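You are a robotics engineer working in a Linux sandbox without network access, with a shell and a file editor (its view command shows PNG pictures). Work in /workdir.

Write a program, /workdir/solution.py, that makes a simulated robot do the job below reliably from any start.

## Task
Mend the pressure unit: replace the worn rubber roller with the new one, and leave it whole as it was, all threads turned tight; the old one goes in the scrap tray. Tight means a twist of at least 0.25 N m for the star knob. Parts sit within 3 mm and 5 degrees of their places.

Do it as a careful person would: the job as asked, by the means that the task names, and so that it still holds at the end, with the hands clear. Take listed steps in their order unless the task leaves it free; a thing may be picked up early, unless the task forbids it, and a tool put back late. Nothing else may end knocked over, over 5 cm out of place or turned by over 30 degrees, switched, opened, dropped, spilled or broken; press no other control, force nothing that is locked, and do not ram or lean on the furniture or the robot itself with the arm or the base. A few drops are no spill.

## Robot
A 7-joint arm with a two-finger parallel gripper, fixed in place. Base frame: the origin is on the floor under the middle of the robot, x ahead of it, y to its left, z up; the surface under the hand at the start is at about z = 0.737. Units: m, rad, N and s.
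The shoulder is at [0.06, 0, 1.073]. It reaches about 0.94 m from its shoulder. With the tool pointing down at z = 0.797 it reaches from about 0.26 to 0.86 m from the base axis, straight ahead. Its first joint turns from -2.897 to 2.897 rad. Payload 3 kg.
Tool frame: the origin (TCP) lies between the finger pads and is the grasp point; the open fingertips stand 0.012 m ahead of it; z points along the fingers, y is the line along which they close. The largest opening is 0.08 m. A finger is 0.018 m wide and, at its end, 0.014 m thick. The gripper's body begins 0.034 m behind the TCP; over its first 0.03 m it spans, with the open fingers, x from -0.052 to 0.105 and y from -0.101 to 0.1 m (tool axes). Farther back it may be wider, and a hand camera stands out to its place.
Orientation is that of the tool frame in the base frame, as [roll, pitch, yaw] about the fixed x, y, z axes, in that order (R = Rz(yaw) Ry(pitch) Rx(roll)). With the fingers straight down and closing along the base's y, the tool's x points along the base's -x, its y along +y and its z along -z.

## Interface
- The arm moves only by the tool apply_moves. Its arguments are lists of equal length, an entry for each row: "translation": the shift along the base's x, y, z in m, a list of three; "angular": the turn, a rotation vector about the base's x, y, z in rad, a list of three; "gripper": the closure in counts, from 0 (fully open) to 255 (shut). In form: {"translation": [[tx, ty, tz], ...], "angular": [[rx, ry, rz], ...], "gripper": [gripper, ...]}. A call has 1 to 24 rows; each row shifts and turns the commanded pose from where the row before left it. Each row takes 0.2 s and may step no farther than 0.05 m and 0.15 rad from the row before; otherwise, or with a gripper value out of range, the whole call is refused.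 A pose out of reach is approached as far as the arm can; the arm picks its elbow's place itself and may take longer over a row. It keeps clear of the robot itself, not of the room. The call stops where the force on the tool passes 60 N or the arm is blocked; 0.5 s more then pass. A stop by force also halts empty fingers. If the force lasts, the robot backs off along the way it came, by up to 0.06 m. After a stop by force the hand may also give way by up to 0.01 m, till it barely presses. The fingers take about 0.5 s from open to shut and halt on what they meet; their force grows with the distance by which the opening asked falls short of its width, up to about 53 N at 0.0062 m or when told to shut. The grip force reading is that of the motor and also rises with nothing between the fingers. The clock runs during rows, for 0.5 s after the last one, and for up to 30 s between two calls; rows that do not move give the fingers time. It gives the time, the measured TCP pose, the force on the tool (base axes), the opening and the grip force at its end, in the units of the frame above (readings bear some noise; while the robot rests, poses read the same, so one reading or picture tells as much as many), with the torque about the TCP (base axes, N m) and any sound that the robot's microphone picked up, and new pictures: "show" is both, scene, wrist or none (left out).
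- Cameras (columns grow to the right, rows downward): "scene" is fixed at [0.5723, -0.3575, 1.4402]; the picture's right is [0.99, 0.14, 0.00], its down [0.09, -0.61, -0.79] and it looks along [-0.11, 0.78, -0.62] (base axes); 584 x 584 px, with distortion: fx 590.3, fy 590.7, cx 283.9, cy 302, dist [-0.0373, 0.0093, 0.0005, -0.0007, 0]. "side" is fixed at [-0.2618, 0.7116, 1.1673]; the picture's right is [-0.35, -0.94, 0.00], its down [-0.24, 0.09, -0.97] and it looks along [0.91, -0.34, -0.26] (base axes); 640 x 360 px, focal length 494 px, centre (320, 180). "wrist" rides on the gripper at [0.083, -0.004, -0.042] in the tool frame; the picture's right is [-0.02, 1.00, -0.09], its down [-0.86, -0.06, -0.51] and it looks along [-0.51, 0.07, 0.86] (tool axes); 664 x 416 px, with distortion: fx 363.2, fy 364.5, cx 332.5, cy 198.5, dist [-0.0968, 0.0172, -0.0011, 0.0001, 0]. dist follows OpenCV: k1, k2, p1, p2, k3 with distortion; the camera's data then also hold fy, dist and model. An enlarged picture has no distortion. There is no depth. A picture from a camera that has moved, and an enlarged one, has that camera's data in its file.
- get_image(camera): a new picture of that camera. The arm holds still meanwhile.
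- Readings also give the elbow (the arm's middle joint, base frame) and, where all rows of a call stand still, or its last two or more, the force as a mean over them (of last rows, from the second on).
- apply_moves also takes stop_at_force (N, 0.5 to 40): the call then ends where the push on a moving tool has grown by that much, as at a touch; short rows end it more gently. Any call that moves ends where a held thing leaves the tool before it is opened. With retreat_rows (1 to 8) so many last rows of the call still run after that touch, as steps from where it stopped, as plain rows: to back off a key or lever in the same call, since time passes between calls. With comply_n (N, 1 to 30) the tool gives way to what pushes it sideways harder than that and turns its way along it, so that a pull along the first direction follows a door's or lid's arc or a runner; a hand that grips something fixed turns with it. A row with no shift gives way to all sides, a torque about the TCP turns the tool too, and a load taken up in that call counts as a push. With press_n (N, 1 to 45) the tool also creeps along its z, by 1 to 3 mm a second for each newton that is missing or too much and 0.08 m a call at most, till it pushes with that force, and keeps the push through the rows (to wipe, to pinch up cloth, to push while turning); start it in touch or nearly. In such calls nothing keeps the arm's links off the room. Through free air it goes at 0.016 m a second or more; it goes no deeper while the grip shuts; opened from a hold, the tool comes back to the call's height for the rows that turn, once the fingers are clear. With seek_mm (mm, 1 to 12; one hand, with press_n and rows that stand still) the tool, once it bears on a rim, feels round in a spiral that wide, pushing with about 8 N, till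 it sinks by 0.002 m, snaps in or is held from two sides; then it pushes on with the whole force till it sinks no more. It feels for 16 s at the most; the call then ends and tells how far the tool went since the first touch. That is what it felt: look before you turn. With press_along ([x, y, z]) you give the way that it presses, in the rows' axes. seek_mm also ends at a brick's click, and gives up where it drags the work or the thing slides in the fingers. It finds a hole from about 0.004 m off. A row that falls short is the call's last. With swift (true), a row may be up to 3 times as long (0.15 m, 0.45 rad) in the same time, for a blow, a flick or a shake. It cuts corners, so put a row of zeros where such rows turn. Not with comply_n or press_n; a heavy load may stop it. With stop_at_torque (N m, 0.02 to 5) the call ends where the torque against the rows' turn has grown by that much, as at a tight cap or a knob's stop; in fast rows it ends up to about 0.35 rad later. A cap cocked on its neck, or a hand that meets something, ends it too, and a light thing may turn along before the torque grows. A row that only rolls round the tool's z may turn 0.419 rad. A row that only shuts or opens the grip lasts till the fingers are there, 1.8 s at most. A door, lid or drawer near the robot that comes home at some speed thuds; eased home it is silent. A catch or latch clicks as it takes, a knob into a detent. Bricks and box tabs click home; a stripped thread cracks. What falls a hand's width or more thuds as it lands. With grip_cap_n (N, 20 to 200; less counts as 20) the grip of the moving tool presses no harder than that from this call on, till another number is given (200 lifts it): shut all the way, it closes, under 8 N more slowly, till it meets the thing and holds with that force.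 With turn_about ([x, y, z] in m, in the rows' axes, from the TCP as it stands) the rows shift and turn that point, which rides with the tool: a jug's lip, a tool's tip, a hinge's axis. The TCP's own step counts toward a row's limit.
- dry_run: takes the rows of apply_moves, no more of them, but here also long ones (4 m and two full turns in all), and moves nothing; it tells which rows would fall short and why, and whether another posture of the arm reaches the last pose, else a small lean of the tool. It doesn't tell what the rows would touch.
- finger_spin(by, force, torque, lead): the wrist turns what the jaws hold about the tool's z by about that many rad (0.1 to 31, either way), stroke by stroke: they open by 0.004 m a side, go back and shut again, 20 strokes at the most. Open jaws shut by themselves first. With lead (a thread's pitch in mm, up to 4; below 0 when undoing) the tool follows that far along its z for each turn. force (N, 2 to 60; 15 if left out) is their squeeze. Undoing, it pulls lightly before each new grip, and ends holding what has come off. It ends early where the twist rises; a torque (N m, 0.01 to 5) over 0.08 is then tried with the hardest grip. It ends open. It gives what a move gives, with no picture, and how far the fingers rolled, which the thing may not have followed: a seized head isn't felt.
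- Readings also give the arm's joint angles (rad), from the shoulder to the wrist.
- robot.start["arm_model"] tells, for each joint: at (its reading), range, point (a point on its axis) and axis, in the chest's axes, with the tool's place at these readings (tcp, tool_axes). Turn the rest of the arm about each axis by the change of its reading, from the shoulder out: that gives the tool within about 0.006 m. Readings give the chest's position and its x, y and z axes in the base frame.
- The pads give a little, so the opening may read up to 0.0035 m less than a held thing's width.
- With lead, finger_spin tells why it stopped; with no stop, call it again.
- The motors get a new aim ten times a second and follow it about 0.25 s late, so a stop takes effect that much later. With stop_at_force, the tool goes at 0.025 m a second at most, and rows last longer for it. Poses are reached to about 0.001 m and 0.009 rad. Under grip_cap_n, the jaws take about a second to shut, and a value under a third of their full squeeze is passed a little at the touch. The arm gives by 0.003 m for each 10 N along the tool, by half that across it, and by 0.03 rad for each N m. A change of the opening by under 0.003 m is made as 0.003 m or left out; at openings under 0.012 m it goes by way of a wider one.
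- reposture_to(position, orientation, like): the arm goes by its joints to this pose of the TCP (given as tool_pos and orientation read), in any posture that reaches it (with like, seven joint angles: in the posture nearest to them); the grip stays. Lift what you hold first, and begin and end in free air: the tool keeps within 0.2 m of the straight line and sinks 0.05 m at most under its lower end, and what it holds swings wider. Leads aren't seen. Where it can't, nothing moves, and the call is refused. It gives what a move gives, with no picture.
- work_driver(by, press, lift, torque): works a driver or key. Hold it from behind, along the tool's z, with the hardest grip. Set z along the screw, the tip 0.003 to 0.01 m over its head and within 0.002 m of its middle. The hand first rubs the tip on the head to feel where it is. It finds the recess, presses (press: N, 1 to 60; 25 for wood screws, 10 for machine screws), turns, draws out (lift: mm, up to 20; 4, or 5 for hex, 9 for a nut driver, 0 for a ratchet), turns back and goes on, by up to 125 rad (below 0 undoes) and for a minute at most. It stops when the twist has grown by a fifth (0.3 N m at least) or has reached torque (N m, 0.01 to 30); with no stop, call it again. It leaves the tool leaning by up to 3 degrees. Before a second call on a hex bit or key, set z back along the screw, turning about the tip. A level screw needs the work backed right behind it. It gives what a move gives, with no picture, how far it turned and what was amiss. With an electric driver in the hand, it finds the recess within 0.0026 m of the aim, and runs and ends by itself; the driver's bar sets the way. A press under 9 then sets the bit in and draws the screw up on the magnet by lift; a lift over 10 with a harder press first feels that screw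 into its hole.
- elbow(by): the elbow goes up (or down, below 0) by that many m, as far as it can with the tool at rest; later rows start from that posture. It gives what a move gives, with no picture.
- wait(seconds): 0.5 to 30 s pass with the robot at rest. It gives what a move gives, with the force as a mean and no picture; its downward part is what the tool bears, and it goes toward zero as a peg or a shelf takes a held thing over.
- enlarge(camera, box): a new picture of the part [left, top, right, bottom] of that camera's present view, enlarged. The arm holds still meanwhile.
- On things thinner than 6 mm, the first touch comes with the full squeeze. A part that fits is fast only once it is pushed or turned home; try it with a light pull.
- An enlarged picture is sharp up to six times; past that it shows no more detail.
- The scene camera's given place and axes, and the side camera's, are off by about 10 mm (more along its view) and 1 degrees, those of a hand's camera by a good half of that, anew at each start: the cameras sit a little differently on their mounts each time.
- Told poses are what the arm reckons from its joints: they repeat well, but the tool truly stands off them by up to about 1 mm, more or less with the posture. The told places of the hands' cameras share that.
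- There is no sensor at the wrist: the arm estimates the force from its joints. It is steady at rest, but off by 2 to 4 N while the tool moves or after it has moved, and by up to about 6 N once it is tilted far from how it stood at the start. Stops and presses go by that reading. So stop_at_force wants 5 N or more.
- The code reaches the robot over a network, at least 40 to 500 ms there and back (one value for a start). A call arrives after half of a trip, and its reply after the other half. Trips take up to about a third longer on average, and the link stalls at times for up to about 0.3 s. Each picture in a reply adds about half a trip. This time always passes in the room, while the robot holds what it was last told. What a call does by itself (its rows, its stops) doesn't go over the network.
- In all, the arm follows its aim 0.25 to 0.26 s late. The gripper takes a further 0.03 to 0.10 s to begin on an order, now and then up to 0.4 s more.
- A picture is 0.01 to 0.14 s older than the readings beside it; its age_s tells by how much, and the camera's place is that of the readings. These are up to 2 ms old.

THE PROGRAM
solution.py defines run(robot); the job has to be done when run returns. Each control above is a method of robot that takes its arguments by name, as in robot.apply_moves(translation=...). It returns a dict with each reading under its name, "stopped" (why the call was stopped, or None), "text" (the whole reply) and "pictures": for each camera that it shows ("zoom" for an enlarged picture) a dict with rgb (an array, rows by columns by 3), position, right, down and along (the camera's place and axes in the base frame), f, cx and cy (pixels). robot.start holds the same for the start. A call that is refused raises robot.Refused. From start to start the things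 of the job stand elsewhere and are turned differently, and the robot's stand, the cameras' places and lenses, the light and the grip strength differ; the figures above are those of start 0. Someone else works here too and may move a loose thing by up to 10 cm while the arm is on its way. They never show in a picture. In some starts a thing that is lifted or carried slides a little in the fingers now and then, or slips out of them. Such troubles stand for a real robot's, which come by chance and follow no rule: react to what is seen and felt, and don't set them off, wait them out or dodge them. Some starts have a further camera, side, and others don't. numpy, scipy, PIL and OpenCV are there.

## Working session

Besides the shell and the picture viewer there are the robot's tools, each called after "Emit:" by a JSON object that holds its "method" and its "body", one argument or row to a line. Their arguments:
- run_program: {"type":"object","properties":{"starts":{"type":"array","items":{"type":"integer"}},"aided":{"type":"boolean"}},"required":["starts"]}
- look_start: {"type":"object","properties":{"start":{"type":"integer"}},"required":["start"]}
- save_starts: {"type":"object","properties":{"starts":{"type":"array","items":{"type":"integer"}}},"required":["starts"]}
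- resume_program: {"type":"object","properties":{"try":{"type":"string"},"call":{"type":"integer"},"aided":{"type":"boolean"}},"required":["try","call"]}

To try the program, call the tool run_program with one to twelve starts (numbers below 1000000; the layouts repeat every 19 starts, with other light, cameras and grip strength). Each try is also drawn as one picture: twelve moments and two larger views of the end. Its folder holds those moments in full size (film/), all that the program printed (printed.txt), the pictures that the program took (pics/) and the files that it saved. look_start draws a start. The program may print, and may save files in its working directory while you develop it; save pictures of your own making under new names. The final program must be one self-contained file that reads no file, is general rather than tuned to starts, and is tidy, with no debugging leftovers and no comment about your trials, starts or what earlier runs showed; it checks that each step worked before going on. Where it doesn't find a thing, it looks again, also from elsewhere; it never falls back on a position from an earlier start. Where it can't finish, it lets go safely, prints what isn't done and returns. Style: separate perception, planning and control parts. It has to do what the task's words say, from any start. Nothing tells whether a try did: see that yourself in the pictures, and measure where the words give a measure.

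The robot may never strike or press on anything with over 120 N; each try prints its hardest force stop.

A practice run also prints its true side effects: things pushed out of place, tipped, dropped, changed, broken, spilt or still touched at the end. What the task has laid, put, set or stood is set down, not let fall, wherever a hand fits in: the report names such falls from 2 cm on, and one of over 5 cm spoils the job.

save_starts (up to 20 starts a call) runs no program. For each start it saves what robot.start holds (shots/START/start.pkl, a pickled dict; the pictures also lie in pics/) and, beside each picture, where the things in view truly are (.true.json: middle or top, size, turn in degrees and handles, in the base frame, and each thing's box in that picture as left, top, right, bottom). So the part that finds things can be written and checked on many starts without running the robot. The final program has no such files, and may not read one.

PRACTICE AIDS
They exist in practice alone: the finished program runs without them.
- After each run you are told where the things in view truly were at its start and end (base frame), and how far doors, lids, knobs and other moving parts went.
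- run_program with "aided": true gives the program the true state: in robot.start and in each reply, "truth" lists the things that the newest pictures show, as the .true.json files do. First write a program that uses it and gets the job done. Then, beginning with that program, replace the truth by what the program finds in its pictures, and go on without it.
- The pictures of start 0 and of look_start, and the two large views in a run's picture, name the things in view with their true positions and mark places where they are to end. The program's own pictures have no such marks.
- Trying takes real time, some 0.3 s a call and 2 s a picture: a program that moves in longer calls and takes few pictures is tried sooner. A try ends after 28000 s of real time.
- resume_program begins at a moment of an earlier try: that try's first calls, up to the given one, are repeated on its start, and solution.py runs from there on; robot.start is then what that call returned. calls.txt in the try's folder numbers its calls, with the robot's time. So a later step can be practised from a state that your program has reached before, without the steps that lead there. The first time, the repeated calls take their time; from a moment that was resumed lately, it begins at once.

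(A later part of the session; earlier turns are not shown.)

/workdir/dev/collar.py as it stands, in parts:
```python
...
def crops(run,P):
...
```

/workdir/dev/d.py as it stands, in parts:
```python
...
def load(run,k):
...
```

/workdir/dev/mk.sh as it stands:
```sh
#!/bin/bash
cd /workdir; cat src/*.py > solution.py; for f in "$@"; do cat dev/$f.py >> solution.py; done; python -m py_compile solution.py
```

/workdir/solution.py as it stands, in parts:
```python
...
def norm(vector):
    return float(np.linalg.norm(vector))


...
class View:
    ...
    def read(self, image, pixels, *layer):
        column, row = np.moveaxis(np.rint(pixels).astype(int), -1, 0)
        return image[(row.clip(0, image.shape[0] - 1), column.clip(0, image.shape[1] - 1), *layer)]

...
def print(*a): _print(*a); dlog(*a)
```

```bash
cd /workdir && grep -h -o -i -E "\['[^]]*(sound|heard)[^]]*\]" runs/049_*/log.txt | sort | uniq -c | cut -c1-160; python - <<'E'
import glob,re,numpy as np
for f in sorted(glob.glob('runs/049_*/log.txt')):
    s=open(f).read(); F=[np.linalg.norm(list(map(float,m.split()))) for m in re.findall(r' F\[([^]]*)\]',s)]
    print(f[14:17],'maxF',round(max(F)),'maxT',max(map(float,re.findall(r' T(-?[\d.]+) w',s))),'steps',len(re.findall(r'-2\.3\] g255',s)),end=' | ')
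E
dev/mk.sh && python - <<'E'
import ast,re
src=open('/workdir/solution.py').read(); t=ast.parse(src)
names={n.name for n in ast.walk(t) if isinstance(n,(ast.FunctionDef,ast.ClassDef))}|{y.id for y in ast.walk(t) if isinstance(y,ast.Name)}
print('\nused once:',[n for n in names if len(re.findall(r'\b'+n+r'\b',src))<2],max(map(len,src.split('\n'))),src.count('\n'))
E
grep -n -E "open\(|pickle|truth|dlog|print\(" solution.py | cut -c1-150
```

```text
411 maxF 28 maxT 1.02 steps 14 | 412 maxF 30 maxT 0.69 steps 22 | 413 maxF 25 maxT 0.65 steps 18 | 414 maxF 29 maxT 0.95 steps 5 | 415 maxF 26 maxT 0.88 steps 6 | 416 maxF 31 maxT 0.78 steps 8 | 417 maxF 36 maxT 0.65 steps 10 | 418 maxF 26 maxT 0.79 steps 7 | 419 maxF 28 maxT 0.69 steps 7 | 420 maxF 29 maxT 0.93 steps 15 | 421 maxF 26 maxT 0.86 steps 6 | 422 maxF 29 maxT 0.64 steps 6 | 
used once: ['str', '__add__', 'isinstance', '__matmul__', 'Exception', 'enumerate', 'tuple', 'run'] 131 1877
1488:                print(f"The {name} isn't seen where it was; looking for it.")
1511:                print(f"The {name} clings to a finger; setting it back and rocking it free.")
1753:                print(f"The {name} is turned tight; the twist read {np.mean(twists[-3:]):.2f} N m.")
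1837:                    print(f"Trying again, as {trouble}.")
1872:        print("The unit is mended.")
1874:        print(f"Giving up, as {trouble}. Not done: {'; '.join(step[0] for step in steps)}.")
```

Emit:
{"method": "run_program", "body": {
  "starts": [5002,5003,5004,5005,5006,5007,5008,5009,5010,5011]
}}

```text
start 5002: the program ran to its end; ended at 1025 s after 444 calls; force stops 0; side effects: none; picture: runs/050_start5002/film.png
truly, at the start (base frame, m): new roller middle [0.386, 0.622, 0.749], turned -45.0 degrees; steel roller middle [0.184, 0.614, 0.774], turned 3.0 degrees; steel roller middle [0.23, 0.617, 0.774], turned 3.0 degrees; bridge plate middle [0.176, 0.614, 0.806], turned 3.0 degrees; finger guard middle [0.176, 0.614, 0.806], turned 3.0 degrees; star knob middle [0.082, 0.609, 0.829], turned -161.0 degrees; star knob middle [0.27, 0.619, 0.828], turned 3.0 degrees; worn rubber roller middle [0.126, 0.611, 0.767], turned 3.0 degrees; scrap top [0.531, 0.594, 0.735], turned -11.0 degrees
truly, at the end (base frame, m): new roller middle [0.126, 0.611, 0.767], turned -76.0 degrees; steel roller middle [0.184, 0.614, 0.774], turned 3.0 degrees; steel roller middle [0.23, 0.617, 0.774], turned 3.0 degrees; bridge plate middle [0.176, 0.613, 0.806], turned 3.0 degrees; finger guard middle [0.177, 0.613, 0.806], turned 3.0 degrees; star knob middle [0.082, 0.608, 0.828], turned 68.0 degrees; star knob middle [0.27, 0.619, 0.828], turned -40.0 degrees; worn rubber roller middle [0.535, 0.607, 0.754], turned 50.0 degrees; scrap top [0.531, 0.594, 0.735], turned -11.0 degrees; scrap tray middle [0.531, 0.594, 0.747], turned -11.0 degrees; roller base middle [0.176, 0.613, 0.779], turned 3.0 degrees; roller leaflet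 middle [0.289, 0.93, 0.864], turned 11.0 degrees
The first star knob is turned tight; the twist read 0.55 N m.
The second star knob is turned tight; the twist read 0.66 N m.
The unit is mended.

start 5003: the program ran to its end; ended at 1035 s after 443 calls; force stops 0; side effects: none; picture: runs/050_start5003/film.png
truly, at the start (base frame, m): new roller middle [0.277, 0.445, 0.756], turned -112.0 degrees; steel roller middle [0.116, 0.562, 0.781], turned 10.0 degrees; steel roller middle [0.161, 0.57, 0.781], turned 10.0 degrees; finger guard middle [0.109, 0.56, 0.812], turned 10.0 degrees; star knob middle [0.017, 0.544, 0.835], turned 10.0 degrees; star knob middle [0.2, 0.577, 0.836], turned 90.0 degrees; worn rubber roller middle [0.06, 0.552, 0.774], turned 10.0 degrees; scrap top [0.429, 0.581, 0.743], turned -5.0 degrees; roller base middle [0.109, 0.56, 0.786], turned 10.0 degrees
truly, at the end (base frame, m): new roller middle [0.06, 0.551, 0.774], turned -156.0 degrees; steel roller middle [0.116, 0.562, 0.781], turned 10.0 degrees; steel roller middle [0.161, 0.57, 0.781], turned 10.0 degrees; bridge plate middle [0.109, 0.561, 0.812], turned 10.0 degrees; finger guard middle [0.109, 0.56, 0.812], turned 10.0 degrees; star knob middle [0.017, 0.544, 0.835], turned -168.0 degrees; star knob middle [0.2, 0.576, 0.835], turned 146.0 degrees; worn rubber roller middle [0.431, 0.595, 0.761], turned 56.0 degrees; scrap top [0.429, 0.582, 0.743], turned -5.0 degrees; scrap tray middle [0.429, 0.582, 0.754], turned -5.0 degrees; roller base middle [0.109, 0.56, 0.786], turned 10.0 degrees; roller leaflet middle [0.164, 0.842, 0.871], turned -18.0 degrees
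The worn roller isn't seen where it was; looking for it.
The first star knob is turned tight; the twist read 0.51 N m.
The second star knob is turned tight; the twist read 0.55 N m.
The worn roller isn't seen where it was; looking for it.
The unit is mended.

start 5004: the program ran to its end; ended at 1206 s after 479 calls; force stops 0; side effects: none; picture: runs/050_start5004/film.png
truly, at the start (base frame, m): new roller middle [0.713, 0.338, 0.752], turned -115.0 degrees; steel roller middle [0.475, 0.426, 0.777], turned -36.0 degrees; steel roller middle [0.513, 0.398, 0.777], turned -36.0 degrees; bridge plate middle [0.468, 0.43, 0.809], turned -36.0 degrees; finger guard middle [0.468, 0.43, 0.809], turned -36.0 degrees; star knob middle [0.391, 0.486, 0.833], turned 91.0 degrees; star knob middle [0.546, 0.374, 0.832], turned -36.0 degrees; worn rubber roller middle [0.427, 0.46, 0.77], turned -36.0 degrees; scrap top [0.725, 0.173, 0.737], turned -45.0 degrees; roller base middle [0.468, 0.43, 0.782], turned -36.0 degrees
truly, at the end (base frame, m): new roller middle [0.429, 0.462, 0.77], turned -174.0 degrees; steel roller middle [0.477, 0.429, 0.777], turned -35.0 degrees; steel roller middle [0.515, 0.402, 0.777], turned -35.0 degrees; bridge plate middle [0.47, 0.433, 0.809], turned -35.0 degrees; finger guard middle [0.47, 0.434, 0.809], turned -35.0 degrees; star knob middle [0.392, 0.488, 0.832], turned 25.0 degrees; star knob middle [0.549, 0.378, 0.832], turned 137.0 degrees; worn rubber roller middle [0.737, 0.184, 0.756], turned 15.0 degrees; scrap top [0.726, 0.173, 0.737], turned -45.0 degrees; scrap tray middle [0.726, 0.173, 0.748], turned -45.0 degrees; roller base middle [0.471, 0.433, 0.782], turned -35.0 degrees
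The collar isn't seen where it was; looking for it.
The first star knob is turned tight; the twist read 0.56 N m.
The second star knob is turned tight; the twist read 0.51 N m.
The unit is mended.

start 5005: the program ran to its end; ended at 1073 s after 415 calls; force stops 0; side effects: none; picture: runs/050_start5005/film.png
truly, at the start (base frame, m): new roller middle [0.414, 0.423, 0.751], turned 93.0 degrees; steel roller middle [0.175, 0.543, 0.776], turned -3.0 degrees; steel roller middle [0.221, 0.541, 0.776], turned -3.0 degrees; bridge plate middle [0.168, 0.544, 0.807], turned -3.0 degrees; finger guard middle [0.168, 0.544, 0.807], turned -3.0 degrees; star knob middle [0.075, 0.548, 0.829], turned 114.0 degrees; star knob middle [0.26, 0.539, 0.829], turned -3.0 degrees; worn rubber roller middle [0.119, 0.546, 0.769], turned -3.0 degrees; scrap top [0.521, 0.495, 0.737], turned -7.0 degrees; roller base middle [0.168, 0.544, 0.78], turned -3.0 degrees; roller leaflet middle [0.22, 0.755, 0.866], turned -9.0 degrees
truly, at the end (base frame, m): new roller middle [0.12, 0.553, 0.769], turned 48.0 degrees; steel roller middle [0.176, 0.55, 0.776], turned -3.0 degrees; steel roller middle [0.222, 0.547, 0.776], turned -4.0 degrees; bridge plate middle [0.169, 0.55, 0.807], turned -3.0 degrees; finger guard middle [0.168, 0.551, 0.807], turned -3.0 degrees; star knob middle [0.076, 0.556, 0.829], turned 20.0 degrees; star knob middle [0.261, 0.545, 0.829], turned 5.0 degrees; worn rubber roller middle [0.523, 0.488, 0.755], turned 38.0 degrees; scrap top [0.522, 0.496, 0.737], turned -7.0 degrees; scrap tray middle [0.522, 0.496, 0.749], turned -7.0 degrees; roller base middle [0.169, 0.551, 0.78], turned -3.0 degrees; roller leaflet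 middle [0.22, 0.755, 0.866], turned -9.0 degrees
The first star knob is turned tight; the twist read 0.53 N m.
The second star knob is turned tight; the twist read 0.58 N m.
The unit is mended.

start 5006: the program ran to its end; ended at 1124 s after 462 calls; force stops 0; side effects: none; picture: runs/050_start5006/film.png
truly, at the start (base frame, m): new roller middle [0.76, 0.377, 0.761], turned 130.0 degrees; steel roller middle [0.608, 0.437, 0.786], turned -45.0 degrees; steel roller middle [0.641, 0.404, 0.786], turned -45.0 degrees; bridge plate middle [0.602, 0.442, 0.819], turned -45.0 degrees; finger guard middle [0.602, 0.442, 0.819], turned -45.0 degrees; star knob middle [0.534, 0.51, 0.842], turned 109.0 degrees; star knob middle [0.67, 0.375, 0.842], turned -45.0 degrees; worn rubber roller middle [0.566, 0.478, 0.779], turned -45.0 degrees; scrap top [0.85, 0.269, 0.746], turned 130.0 degrees
truly, at the end (base frame, m): new roller middle [0.565, 0.478, 0.779], turned 85.0 degrees; steel roller middle [0.607, 0.436, 0.786], turned -45.0 degrees; steel roller middle [0.641, 0.403, 0.786], turned -45.0 degrees; bridge plate middle [0.601, 0.442, 0.819], turned -45.0 degrees; finger guard middle [0.602, 0.441, 0.819], turned -44.0 degrees; star knob middle [0.533, 0.509, 0.842], turned 154.0 degrees; star knob middle [0.67, 0.374, 0.842], turned 134.0 degrees; worn rubber roller middle [0.85, 0.266, 0.765], turned 14.0 degrees; scrap top [0.85, 0.269, 0.746], turned 130.0 degrees; scrap tray middle [0.85, 0.269, 0.757], turned 130.0 degrees; roller base middle [0.601, 0.442, 0.791], turned -45.0 degrees; roller leaflet middle [0.946, 0.617, 0.875], turned -50.0 degrees
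The collar isn't seen where it was; looking for it.
The first star knob is turned tight; the twist read 0.63 N m.
The second star knob is turned tight; the twist read 0.55 N m.
The unit is mended.

start 5007: the program ran to its end; ended at 1075 s after 432 calls; force stops 0; side effects: none; picture: runs/050_start5007/film.png
truly, at the start (base frame, m): new roller middle [0.462, 0.602, 0.748], turned -124.0 degrees; steel roller middle [0.269, 0.714, 0.773], turned -14.0 degrees; steel roller middle [0.312, 0.703, 0.773], turned -14.0 degrees; bridge plate middle [0.262, 0.715, 0.803], turned -14.0 degrees; finger guard middle [0.262, 0.715, 0.803], turned -14.0 degrees; star knob middle [0.174, 0.737, 0.825], turned -14.0 degrees; star knob middle [0.35, 0.694, 0.827], turned -160.0 degrees; worn rubber roller middle [0.215, 0.727, 0.766], turned -14.0 degrees; scrap top [0.587, 0.674, 0.735], turned -24.0 degrees
truly, at the end (base frame, m): new roller middle [0.215, 0.731, 0.766], turned 171.0 degrees; steel roller middle [0.268, 0.714, 0.773], turned -17.0 degrees; steel roller middle [0.311, 0.701, 0.773], turned -17.0 degrees; bridge plate middle [0.261, 0.716, 0.803], turned -18.0 degrees; finger guard middle [0.261, 0.717, 0.803], turned -17.0 degrees; star knob middle [0.175, 0.744, 0.825], turned 114.0 degrees; star knob middle [0.348, 0.689, 0.825], turned -36.0 degrees; worn rubber roller middle [0.592, 0.674, 0.752], turned 36.0 degrees; scrap top [0.587, 0.673, 0.735], turned -24.0 degrees; scrap tray middle [0.587, 0.673, 0.745], turned -24.0 degrees; roller base middle [0.261, 0.717, 0.777], turned -17.0 degrees; roller leaflet middle [0.402, 0.94, 0.864], turned -7.0 degrees
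The first star knob is turned tight; the twist read 0.33 N m.
The second star knob is turned tight; the twist read 0.71 N m.
The unit is mended.

start 5008: the program ran to its end; ended at 969 s after 425 calls; force stops 0; side effects: none; picture: runs/050_start5008/film.png
truly, at the start (base frame, m): new roller middle [0.184, -0.463, 0.756], turned -77.0 degrees; steel roller middle [0.37, -0.437, 0.781], turned -123.0 degrees; steel roller middle [0.346, -0.475, 0.781], turned -123.0 degrees; bridge plate middle [0.374, -0.431, 0.812], turned -123.0 degrees; finger guard middle [0.374, -0.431, 0.812], turned -123.0 degrees; star knob middle [0.424, -0.353, 0.834], turned -123.0 degrees; star knob middle [0.325, -0.508, 0.834], turned 34.0 degrees; worn rubber roller middle [0.401, -0.39, 0.774], turned -123.0 degrees; scrap top [0.17, -0.665, 0.743], turned -132.0 degrees; roller base middle [0.374, -0.431, 0.785], turned -123.0 degrees; scrap tray middle [0.17, -0.665, 0.754], turned -132.0 degrees
truly, at the end (base frame, m): new roller middle [0.401, -0.389, 0.774], turned -122.0 degrees; steel roller middle [0.37, -0.436, 0.781], turned -123.0 degrees; steel roller middle [0.346, -0.474, 0.781], turned -123.0 degrees; bridge plate middle [0.374, -0.43, 0.812], turned -124.0 degrees; finger guard middle [0.374, -0.43, 0.812], turned -124.0 degrees; star knob middle [0.425, -0.353, 0.834], turned -83.0 degrees; star knob middle [0.324, -0.507, 0.834], turned -144.0 degrees; worn rubber roller middle [0.18, -0.676, 0.76], turned -87.0 degrees; scrap top [0.171, -0.666, 0.743], turned -132.0 degrees; scrap tray middle [0.171, -0.666, 0.754], turned -132.0 degrees; roller base middle [0.374, -0.43, 0.785], turned -124.0 degrees
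The first star knob is turned tight; the twist read 0.52 N m.
The second star knob is turned tight; the twist read 0.57 N m.
The unit is mended.

start 5009: the program ran to its end; ended at 1061 s after 454 calls; force stops 0; side effects: none; picture: runs/050_start5009/film.png
truly, at the start (base frame, m): new roller middle [0.357, 0.59, 0.751], turned 162.0 degrees; steel roller middle [0.16, 0.696, 0.776], turned 6.0 degrees; steel roller middle [0.205, 0.701, 0.776], turned 6.0 degrees; bridge plate middle [0.152, 0.696, 0.808], turned 6.0 degrees; finger guard middle [0.152, 0.696, 0.808], turned 6.0 degrees; star knob middle [0.059, 0.686, 0.831], turned 125.0 degrees; star knob middle [0.245, 0.706, 0.83], turned 6.0 degrees; worn rubber roller middle [0.103, 0.69, 0.769], turned 6.0 degrees; scrap top [0.481, 0.695, 0.737], turned 3.0 degrees
truly, at the end (base frame, m): new roller middle [0.103, 0.693, 0.769], turned 117.0 degrees; steel roller middle [0.16, 0.698, 0.776], turned 6.0 degrees; steel roller middle [0.205, 0.704, 0.776], turned 6.0 degrees; bridge plate middle [0.152, 0.698, 0.807], turned 6.0 degrees; finger guard middle [0.152, 0.698, 0.807], turned 6.0 degrees; star knob middle [0.059, 0.688, 0.83], turned -53.0 degrees; star knob middle [0.245, 0.708, 0.83], turned 104.0 degrees; worn rubber roller middle [0.485, 0.688, 0.755], turned 63.0 degrees; scrap top [0.481, 0.695, 0.737], turned 3.0 degrees; scrap tray middle [0.481, 0.695, 0.748], turned 3.0 degrees; roller base middle [0.152, 0.698, 0.781], turned 6.0 degrees
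The first star knob is turned tight; the twist read 0.57 N m.
The second star knob is turned tight; the twist read 0.62 N m.
The unit is mended.

start 5010: the program ran to its end; ended at 1141 s after 469 calls; force stops 0; side effects: none; picture: runs/050_start5010/film.png
truly, at the start (base frame, m): new roller middle [0.602, 0.316, 0.757], turned -103.0 degrees; brass collar middle [0.443, 0.559, 0.8], turned -58.0 degrees; steel roller middle [0.473, 0.511, 0.782], turned -58.0 degrees; steel roller middle [0.498, 0.472, 0.782], turned -58.0 degrees; bridge plate middle [0.469, 0.517, 0.813], turned -58.0 degrees; finger guard middle [0.469, 0.517, 0.813], turned -58.0 degrees; star knob middle [0.42, 0.596, 0.837], turned -145.0 degrees; star knob middle [0.519, 0.438, 0.836], turned 47.0 degrees; worn rubber roller middle [0.443, 0.559, 0.775], turned -58.0 degrees; scrap top [0.735, 0.255, 0.743], turned -58.0 degrees
truly, at the end (base frame, m): new roller middle [0.444, 0.56, 0.775], turned -163.0 degrees; brass collar middle [0.444, 0.561, 0.8], turned -73.0 degrees; steel roller middle [0.474, 0.512, 0.782], turned -58.0 degrees; steel roller middle [0.498, 0.473, 0.782], turned -58.0 degrees; bridge plate middle [0.471, 0.518, 0.813], turned -58.0 degrees; finger guard middle [0.47, 0.519, 0.813], turned -58.0 degrees; star knob middle [0.421, 0.598, 0.836], turned 91.0 degrees; star knob middle [0.52, 0.439, 0.836], turned -82.0 degrees; worn rubber roller middle [0.746, 0.26, 0.761], turned 17.0 degrees; scrap top [0.735, 0.255, 0.743], turned -58.0 degrees; scrap tray middle [0.735, 0.255, 0.755], turned -58.0 degrees; roller base middle [0.47, 0.519, 0.787], turned -58.0 degrees
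The first star knob is turned tight; the twist read 0.57 N m.
The second star knob is turned tight; the twist read 0.61 N m.
The unit is mended.

start 5011: the program ran to its end; ended at 1187 s after 475 calls; force stops 0; side effects: none; picture: runs/050_start5011/film.png
truly, at the start (base frame, m): new roller middle [0.272, 0.6, 0.753], turned -86.0 degrees; brass collar middle [0.06, 0.696, 0.796], turned 14.0 degrees; steel roller middle [0.115, 0.709, 0.778], turned 14.0 degrees; steel roller middle [0.159, 0.72, 0.778], turned 14.0 degrees; bridge plate middle [0.108, 0.708, 0.809], turned 14.0 degrees; finger guard middle [0.108, 0.708, 0.809], turned 14.0 degrees; star knob middle [0.018, 0.686, 0.831], turned 14.0 degrees; star knob middle [0.198, 0.73, 0.834], turned -41.0 degrees; worn rubber roller middle [0.06, 0.696, 0.771], turned 14.0 degrees; scrap top [0.413, 0.7, 0.74], turned -163.0 degrees; scrap tray middle [0.413, 0.7, 0.751], turned -163.0 degrees; roller base middle [0.108, 0.708, 0.783], turned 14.0 degrees
truly, at the end (base frame, m): new roller middle [0.061, 0.704, 0.771], turned -131.0 degrees; brass collar middle [0.061, 0.704, 0.796], turned -1.0 degrees; steel roller middle [0.116, 0.718, 0.778], turned 14.0 degrees; steel roller middle [0.16, 0.728, 0.778], turned 14.0 degrees; bridge plate middle [0.109, 0.716, 0.809], turned 13.0 degrees; finger guard middle [0.109, 0.716, 0.809], turned 13.0 degrees; star knob middle [0.018, 0.695, 0.831], turned 75.0 degrees; star knob middle [0.199, 0.737, 0.831], turned -7.0 degrees; worn rubber roller middle [0.415, 0.702, 0.758], turned 62.0 degrees; scrap top [0.414, 0.701, 0.74], turned -163.0 degrees; scrap tray middle [0.414, 0.701, 0.751], turned -163.0 degrees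; roller leaflet middle [0.19, 0.925, 0.868], turned -12.0 degrees; roller base middle [0.109, 0.716, 0.783], turned 13.0 degrees
The first star knob is turned tight; the twist read 0.63 N m.
The second star knob isn't seen where it was; looking for it.
The second star knob is turned tight; the twist read 0.54 N m.
The unit is mended.
```

```bash
cd /workdir && wc -l solution.py && cat dev/collar.py && ls -d */ | head -30 && (cat src/*.py 2>/dev/null || cat dev/src/*.py) | diff -q - solution.py; grep -n "open(\|pickle\|imwrite\|truth" solution.py | head
```

```text
1877 solution.py
import glob,cv2,json,sys,numpy as np
def crops(run,P):
    out=[]
    for s,p in P.items():
        best=None
        for f in sorted(glob.glob(f'runs/{run}_start{s}/pics/*wrist.png')):
            c=json.load(open(f[:-3]+'json')); R=np.array([c['right'],c['down'],c['along']]); K=np.array([[c['f'],0,c['cx']],[0,c['fy'],c['cy']],[0,0,1]])
            a=np.arange(24)*np.pi/12; pts=np.array(p)+np.c_[.021*np.cos(a),.021*np.sin(a),0*a+.018]
            L=(pts-c['position'])@R.T
            if L[:,2].min()<.03 or np.abs(L[:,:2]/L[:,2:]).max()>1.1: continue
            u=cv2.projectPoints(L,np.zeros(3),np.zeros(3),K,np.array(c['dist'],float))[0][:,0].astype(int)
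            im=cv2.imread(f)
            if u.min()<0 or u[:,0].max()>=im.shape[1] or u[:,1].max()>=im.shape[0]: continue
            px=im[u[:,1],u[:,0]].astype(float)+10
            g=np.median(im[::8,::8],axis=(0,1))+10; best=(best or [])+[(np.mean(px[:,2]/px[:,1]*g[1]/g[2]>1.35),f,im,u.mean(0).astype(int))]
        top=max(b[0] for b in best); _,f,im,m=[b for b in best if b[0]>=.55*top][-1]; im=cv2.copyMakeBorder(im,100,100,100,100,0)[m[1]:m[1]+200,m[0]:m[0]+200].copy()
        cv2.putText(im,f'{s} #{f.split("/")[-1][:3]}',(4,16),0,.55,(0,255,255),2); out.append(im)
    while len(out)%5: out.append(out[0]*0)
    cv2.imwrite('view/a.png',np.vstack([np.hstack(out[i:i+5]) for i in range(0,len(out),5)]))
__pycache__/
dev/
pics/
runs/
shots/
src/
start0/
view/
```

```bash
cd /workdir && python -c "
import sys; sys.path.insert(0,'dev')
from collar import crops
crops('050',{5002:[.126,.611,.767],5003:[.06,.551,.774],5004:[.429,.462,.77],5005:[.12,.553,.769],5006:[.565,.478,.779],5007:[.215,.731,.766],5008:[.401,-.389,.774],5009:[.103,.693,.769],5010:[.444,.56,.775],5011:[.061,.704,.771]})
"; for d in runs/050_*; do echo == $d; cat $d/printed.txt | tail -12; done
```

```text
== runs/050_start5002
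The first star knob is turned tight; the twist read 0.55 N m.
The second star knob is turned tight; the twist read 0.66 N m.
The unit is mended.
== runs/050_start5003
The worn roller isn't seen where it was; looking for it.
The first star knob is turned tight; the twist read 0.51 N m.
The second star knob is turned tight; the twist read 0.55 N m.
The worn roller isn't seen where it was; looking for it.
The unit is mended.
== runs/050_start5004
The collar isn't seen where it was; looking for it.
The first star knob is turned tight; the twist read 0.56 N m.
The second star knob is turned tight; the twist read 0.51 N m.
The unit is mended.
== runs/050_start5005
The first star knob is turned tight; the twist read 0.53 N m.
The second star knob is turned tight; the twist read 0.58 N m.
The unit is mended.
== runs/050_start5006
The collar isn't seen where it was; looking for it.
The first star knob is turned tight; the twist read 0.63 N m.
The second star knob is turned tight; the twist read 0.55 N m.
The unit is mended.
== runs/050_start5007
The first star knob is turned tight; the twist read 0.33 N m.
The second star knob is turned tight; the twist read 0.71 N m.
The unit is mended.
== runs/050_start5008
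The first star knob is turned tight; the twist read 0.52 N m.
The second star knob is turned tight; the twist read 0.57 N m.
The unit is mended.
== runs/050_start5009
The first star knob is turned tight; the twist read 0.57 N m.
The second star knob is turned tight; the twist read 0.62 N m.
The unit is mended.
== runs/050_start5010
The first star knob is turned tight; the twist read 0.57 N m.
The second star knob is turned tight; the twist read 0.61 N m.
The unit is mended.
== runs/050_start5011
The first star knob is turned tight; the twist read 0.63 N m.
The second star knob isn't seen where it was; looking for it.
The second star knob is turned tight; the twist read 0.54 N m.
The unit is mended.
```

View /workdir/view/a.png

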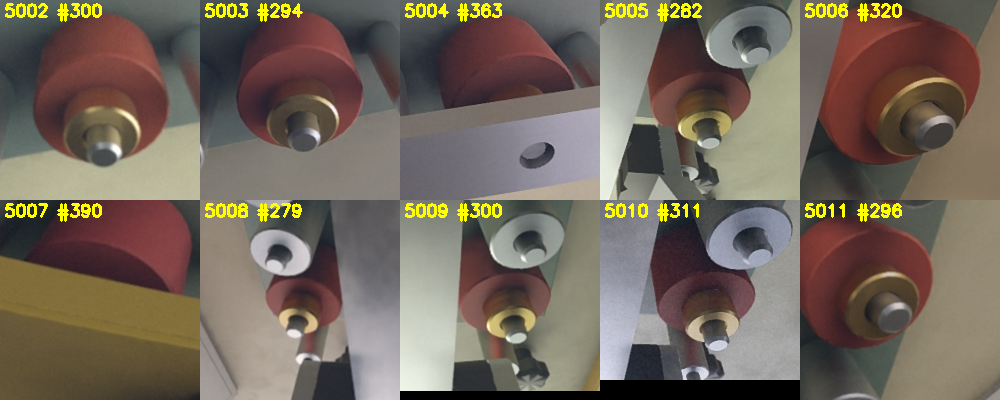

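```bash
cd /workdir && cat > /tmp/c2.py <<'E'
import glob,cv2,json,numpy as np
rows=[]
for s,p in {5004:[.429,.462,.77],5007:[.215,.731,.766]}.items():
    out=[]
    for f in sorted(glob.glob(f'runs/050_start{s}/pics/*wrist.png')):
        c=json.load(open(f[:-3]+'json')); R=np.array([c['right'],c['down'],c['along']]); K=np.array([[c['f'],0,c['cx']],[0,c['fy'],c['cy']],[0,0,1]])
        L=(np.array([p])+[0,0,.018]-c['position'])@R.T
        if L[0,2]<.03 or np.abs(L[:,:2]/L[:,2:]).max()>1.0: continue
        u=cv2.projectPoints(L,np.zeros(3),np.zeros(3),K,np.array(c['dist'],float))[0][0,0].astype(int)
        im=cv2.imread(f)
        if u.min()<0 or u[0]>=im.shape[1] or u[1]>=im.shape[0]: continue
        im=cv2.copyMakeBorder(im,80,80,80,80,0)[u[1]:u[1]+160,u[0]:u[0]+160].copy()
        cv2.putText(im,f'{s} #{f.split("/")[-1][:3]}',(4,16),0,.5,(0,255,255),2); out.append(im)
    out=out[-24:]
    while len(out)%8: out.append(out[0]*0)
    rows+=[np.hstack(out[i:i+8]) for i in range(0,len(out),8)]
cv2.imwrite('view/b.png',np.vstack(rows))
E
python /tmp/c2.py
```

```text
(no output)
```

View /workdir/view/b.png

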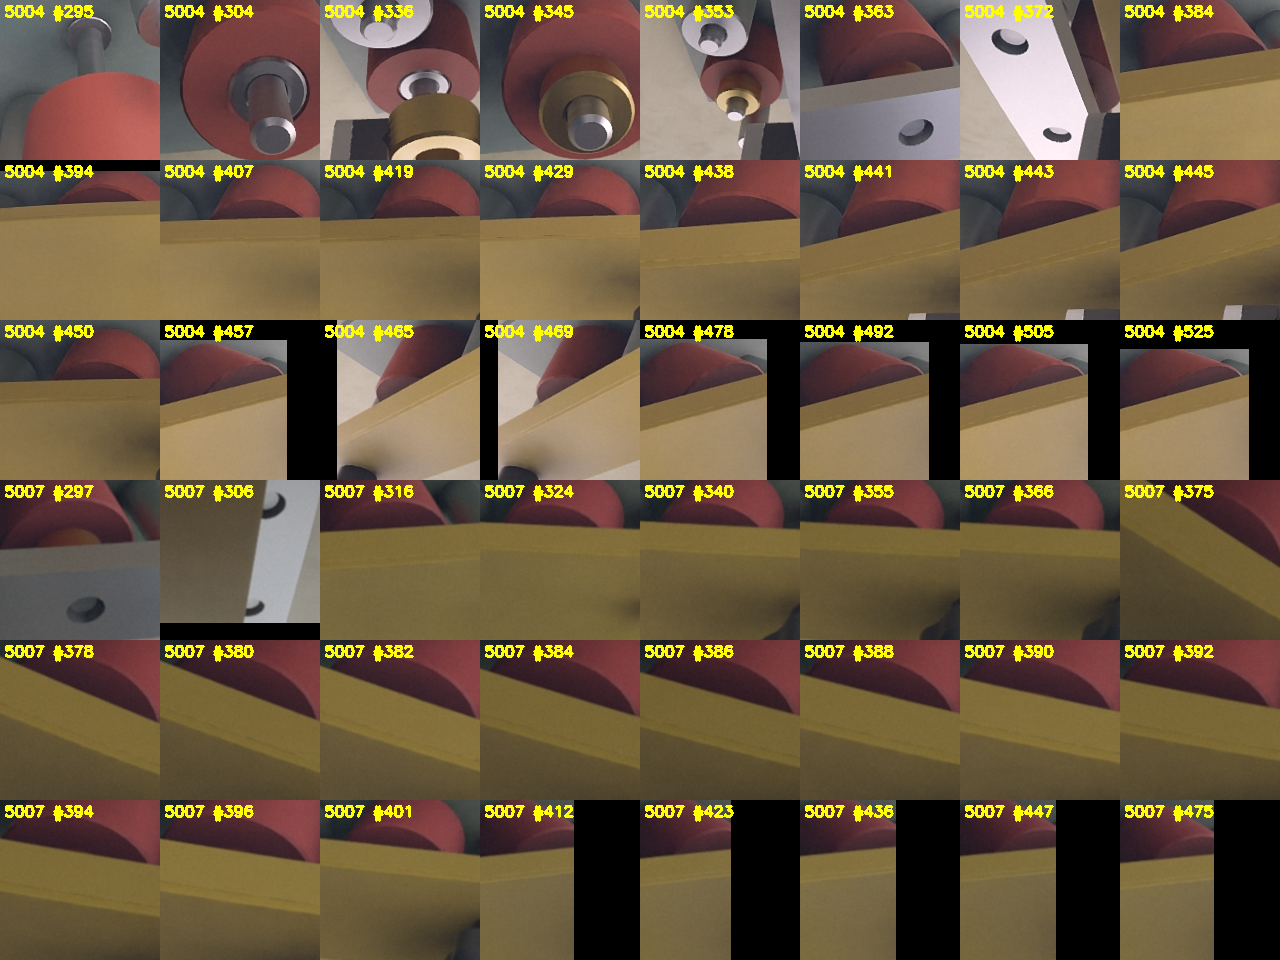

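```bash
cd /workdir && sed -i 's/{5004:\[.429,.462,.77\],5007/{5007/; s/out=out\[-24:\]/out=out[-31:-23]/' /tmp/c2.py && python /tmp/c2.py
```

```text
(no output)
```

View /workdir/view/b.png

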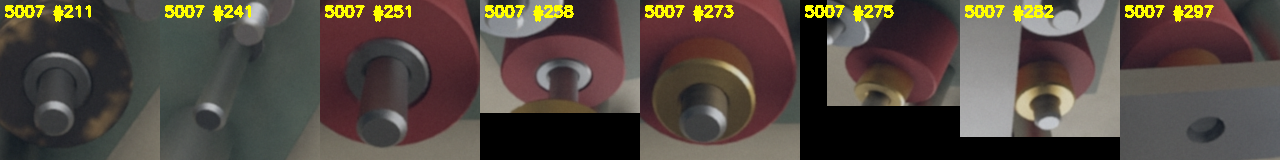

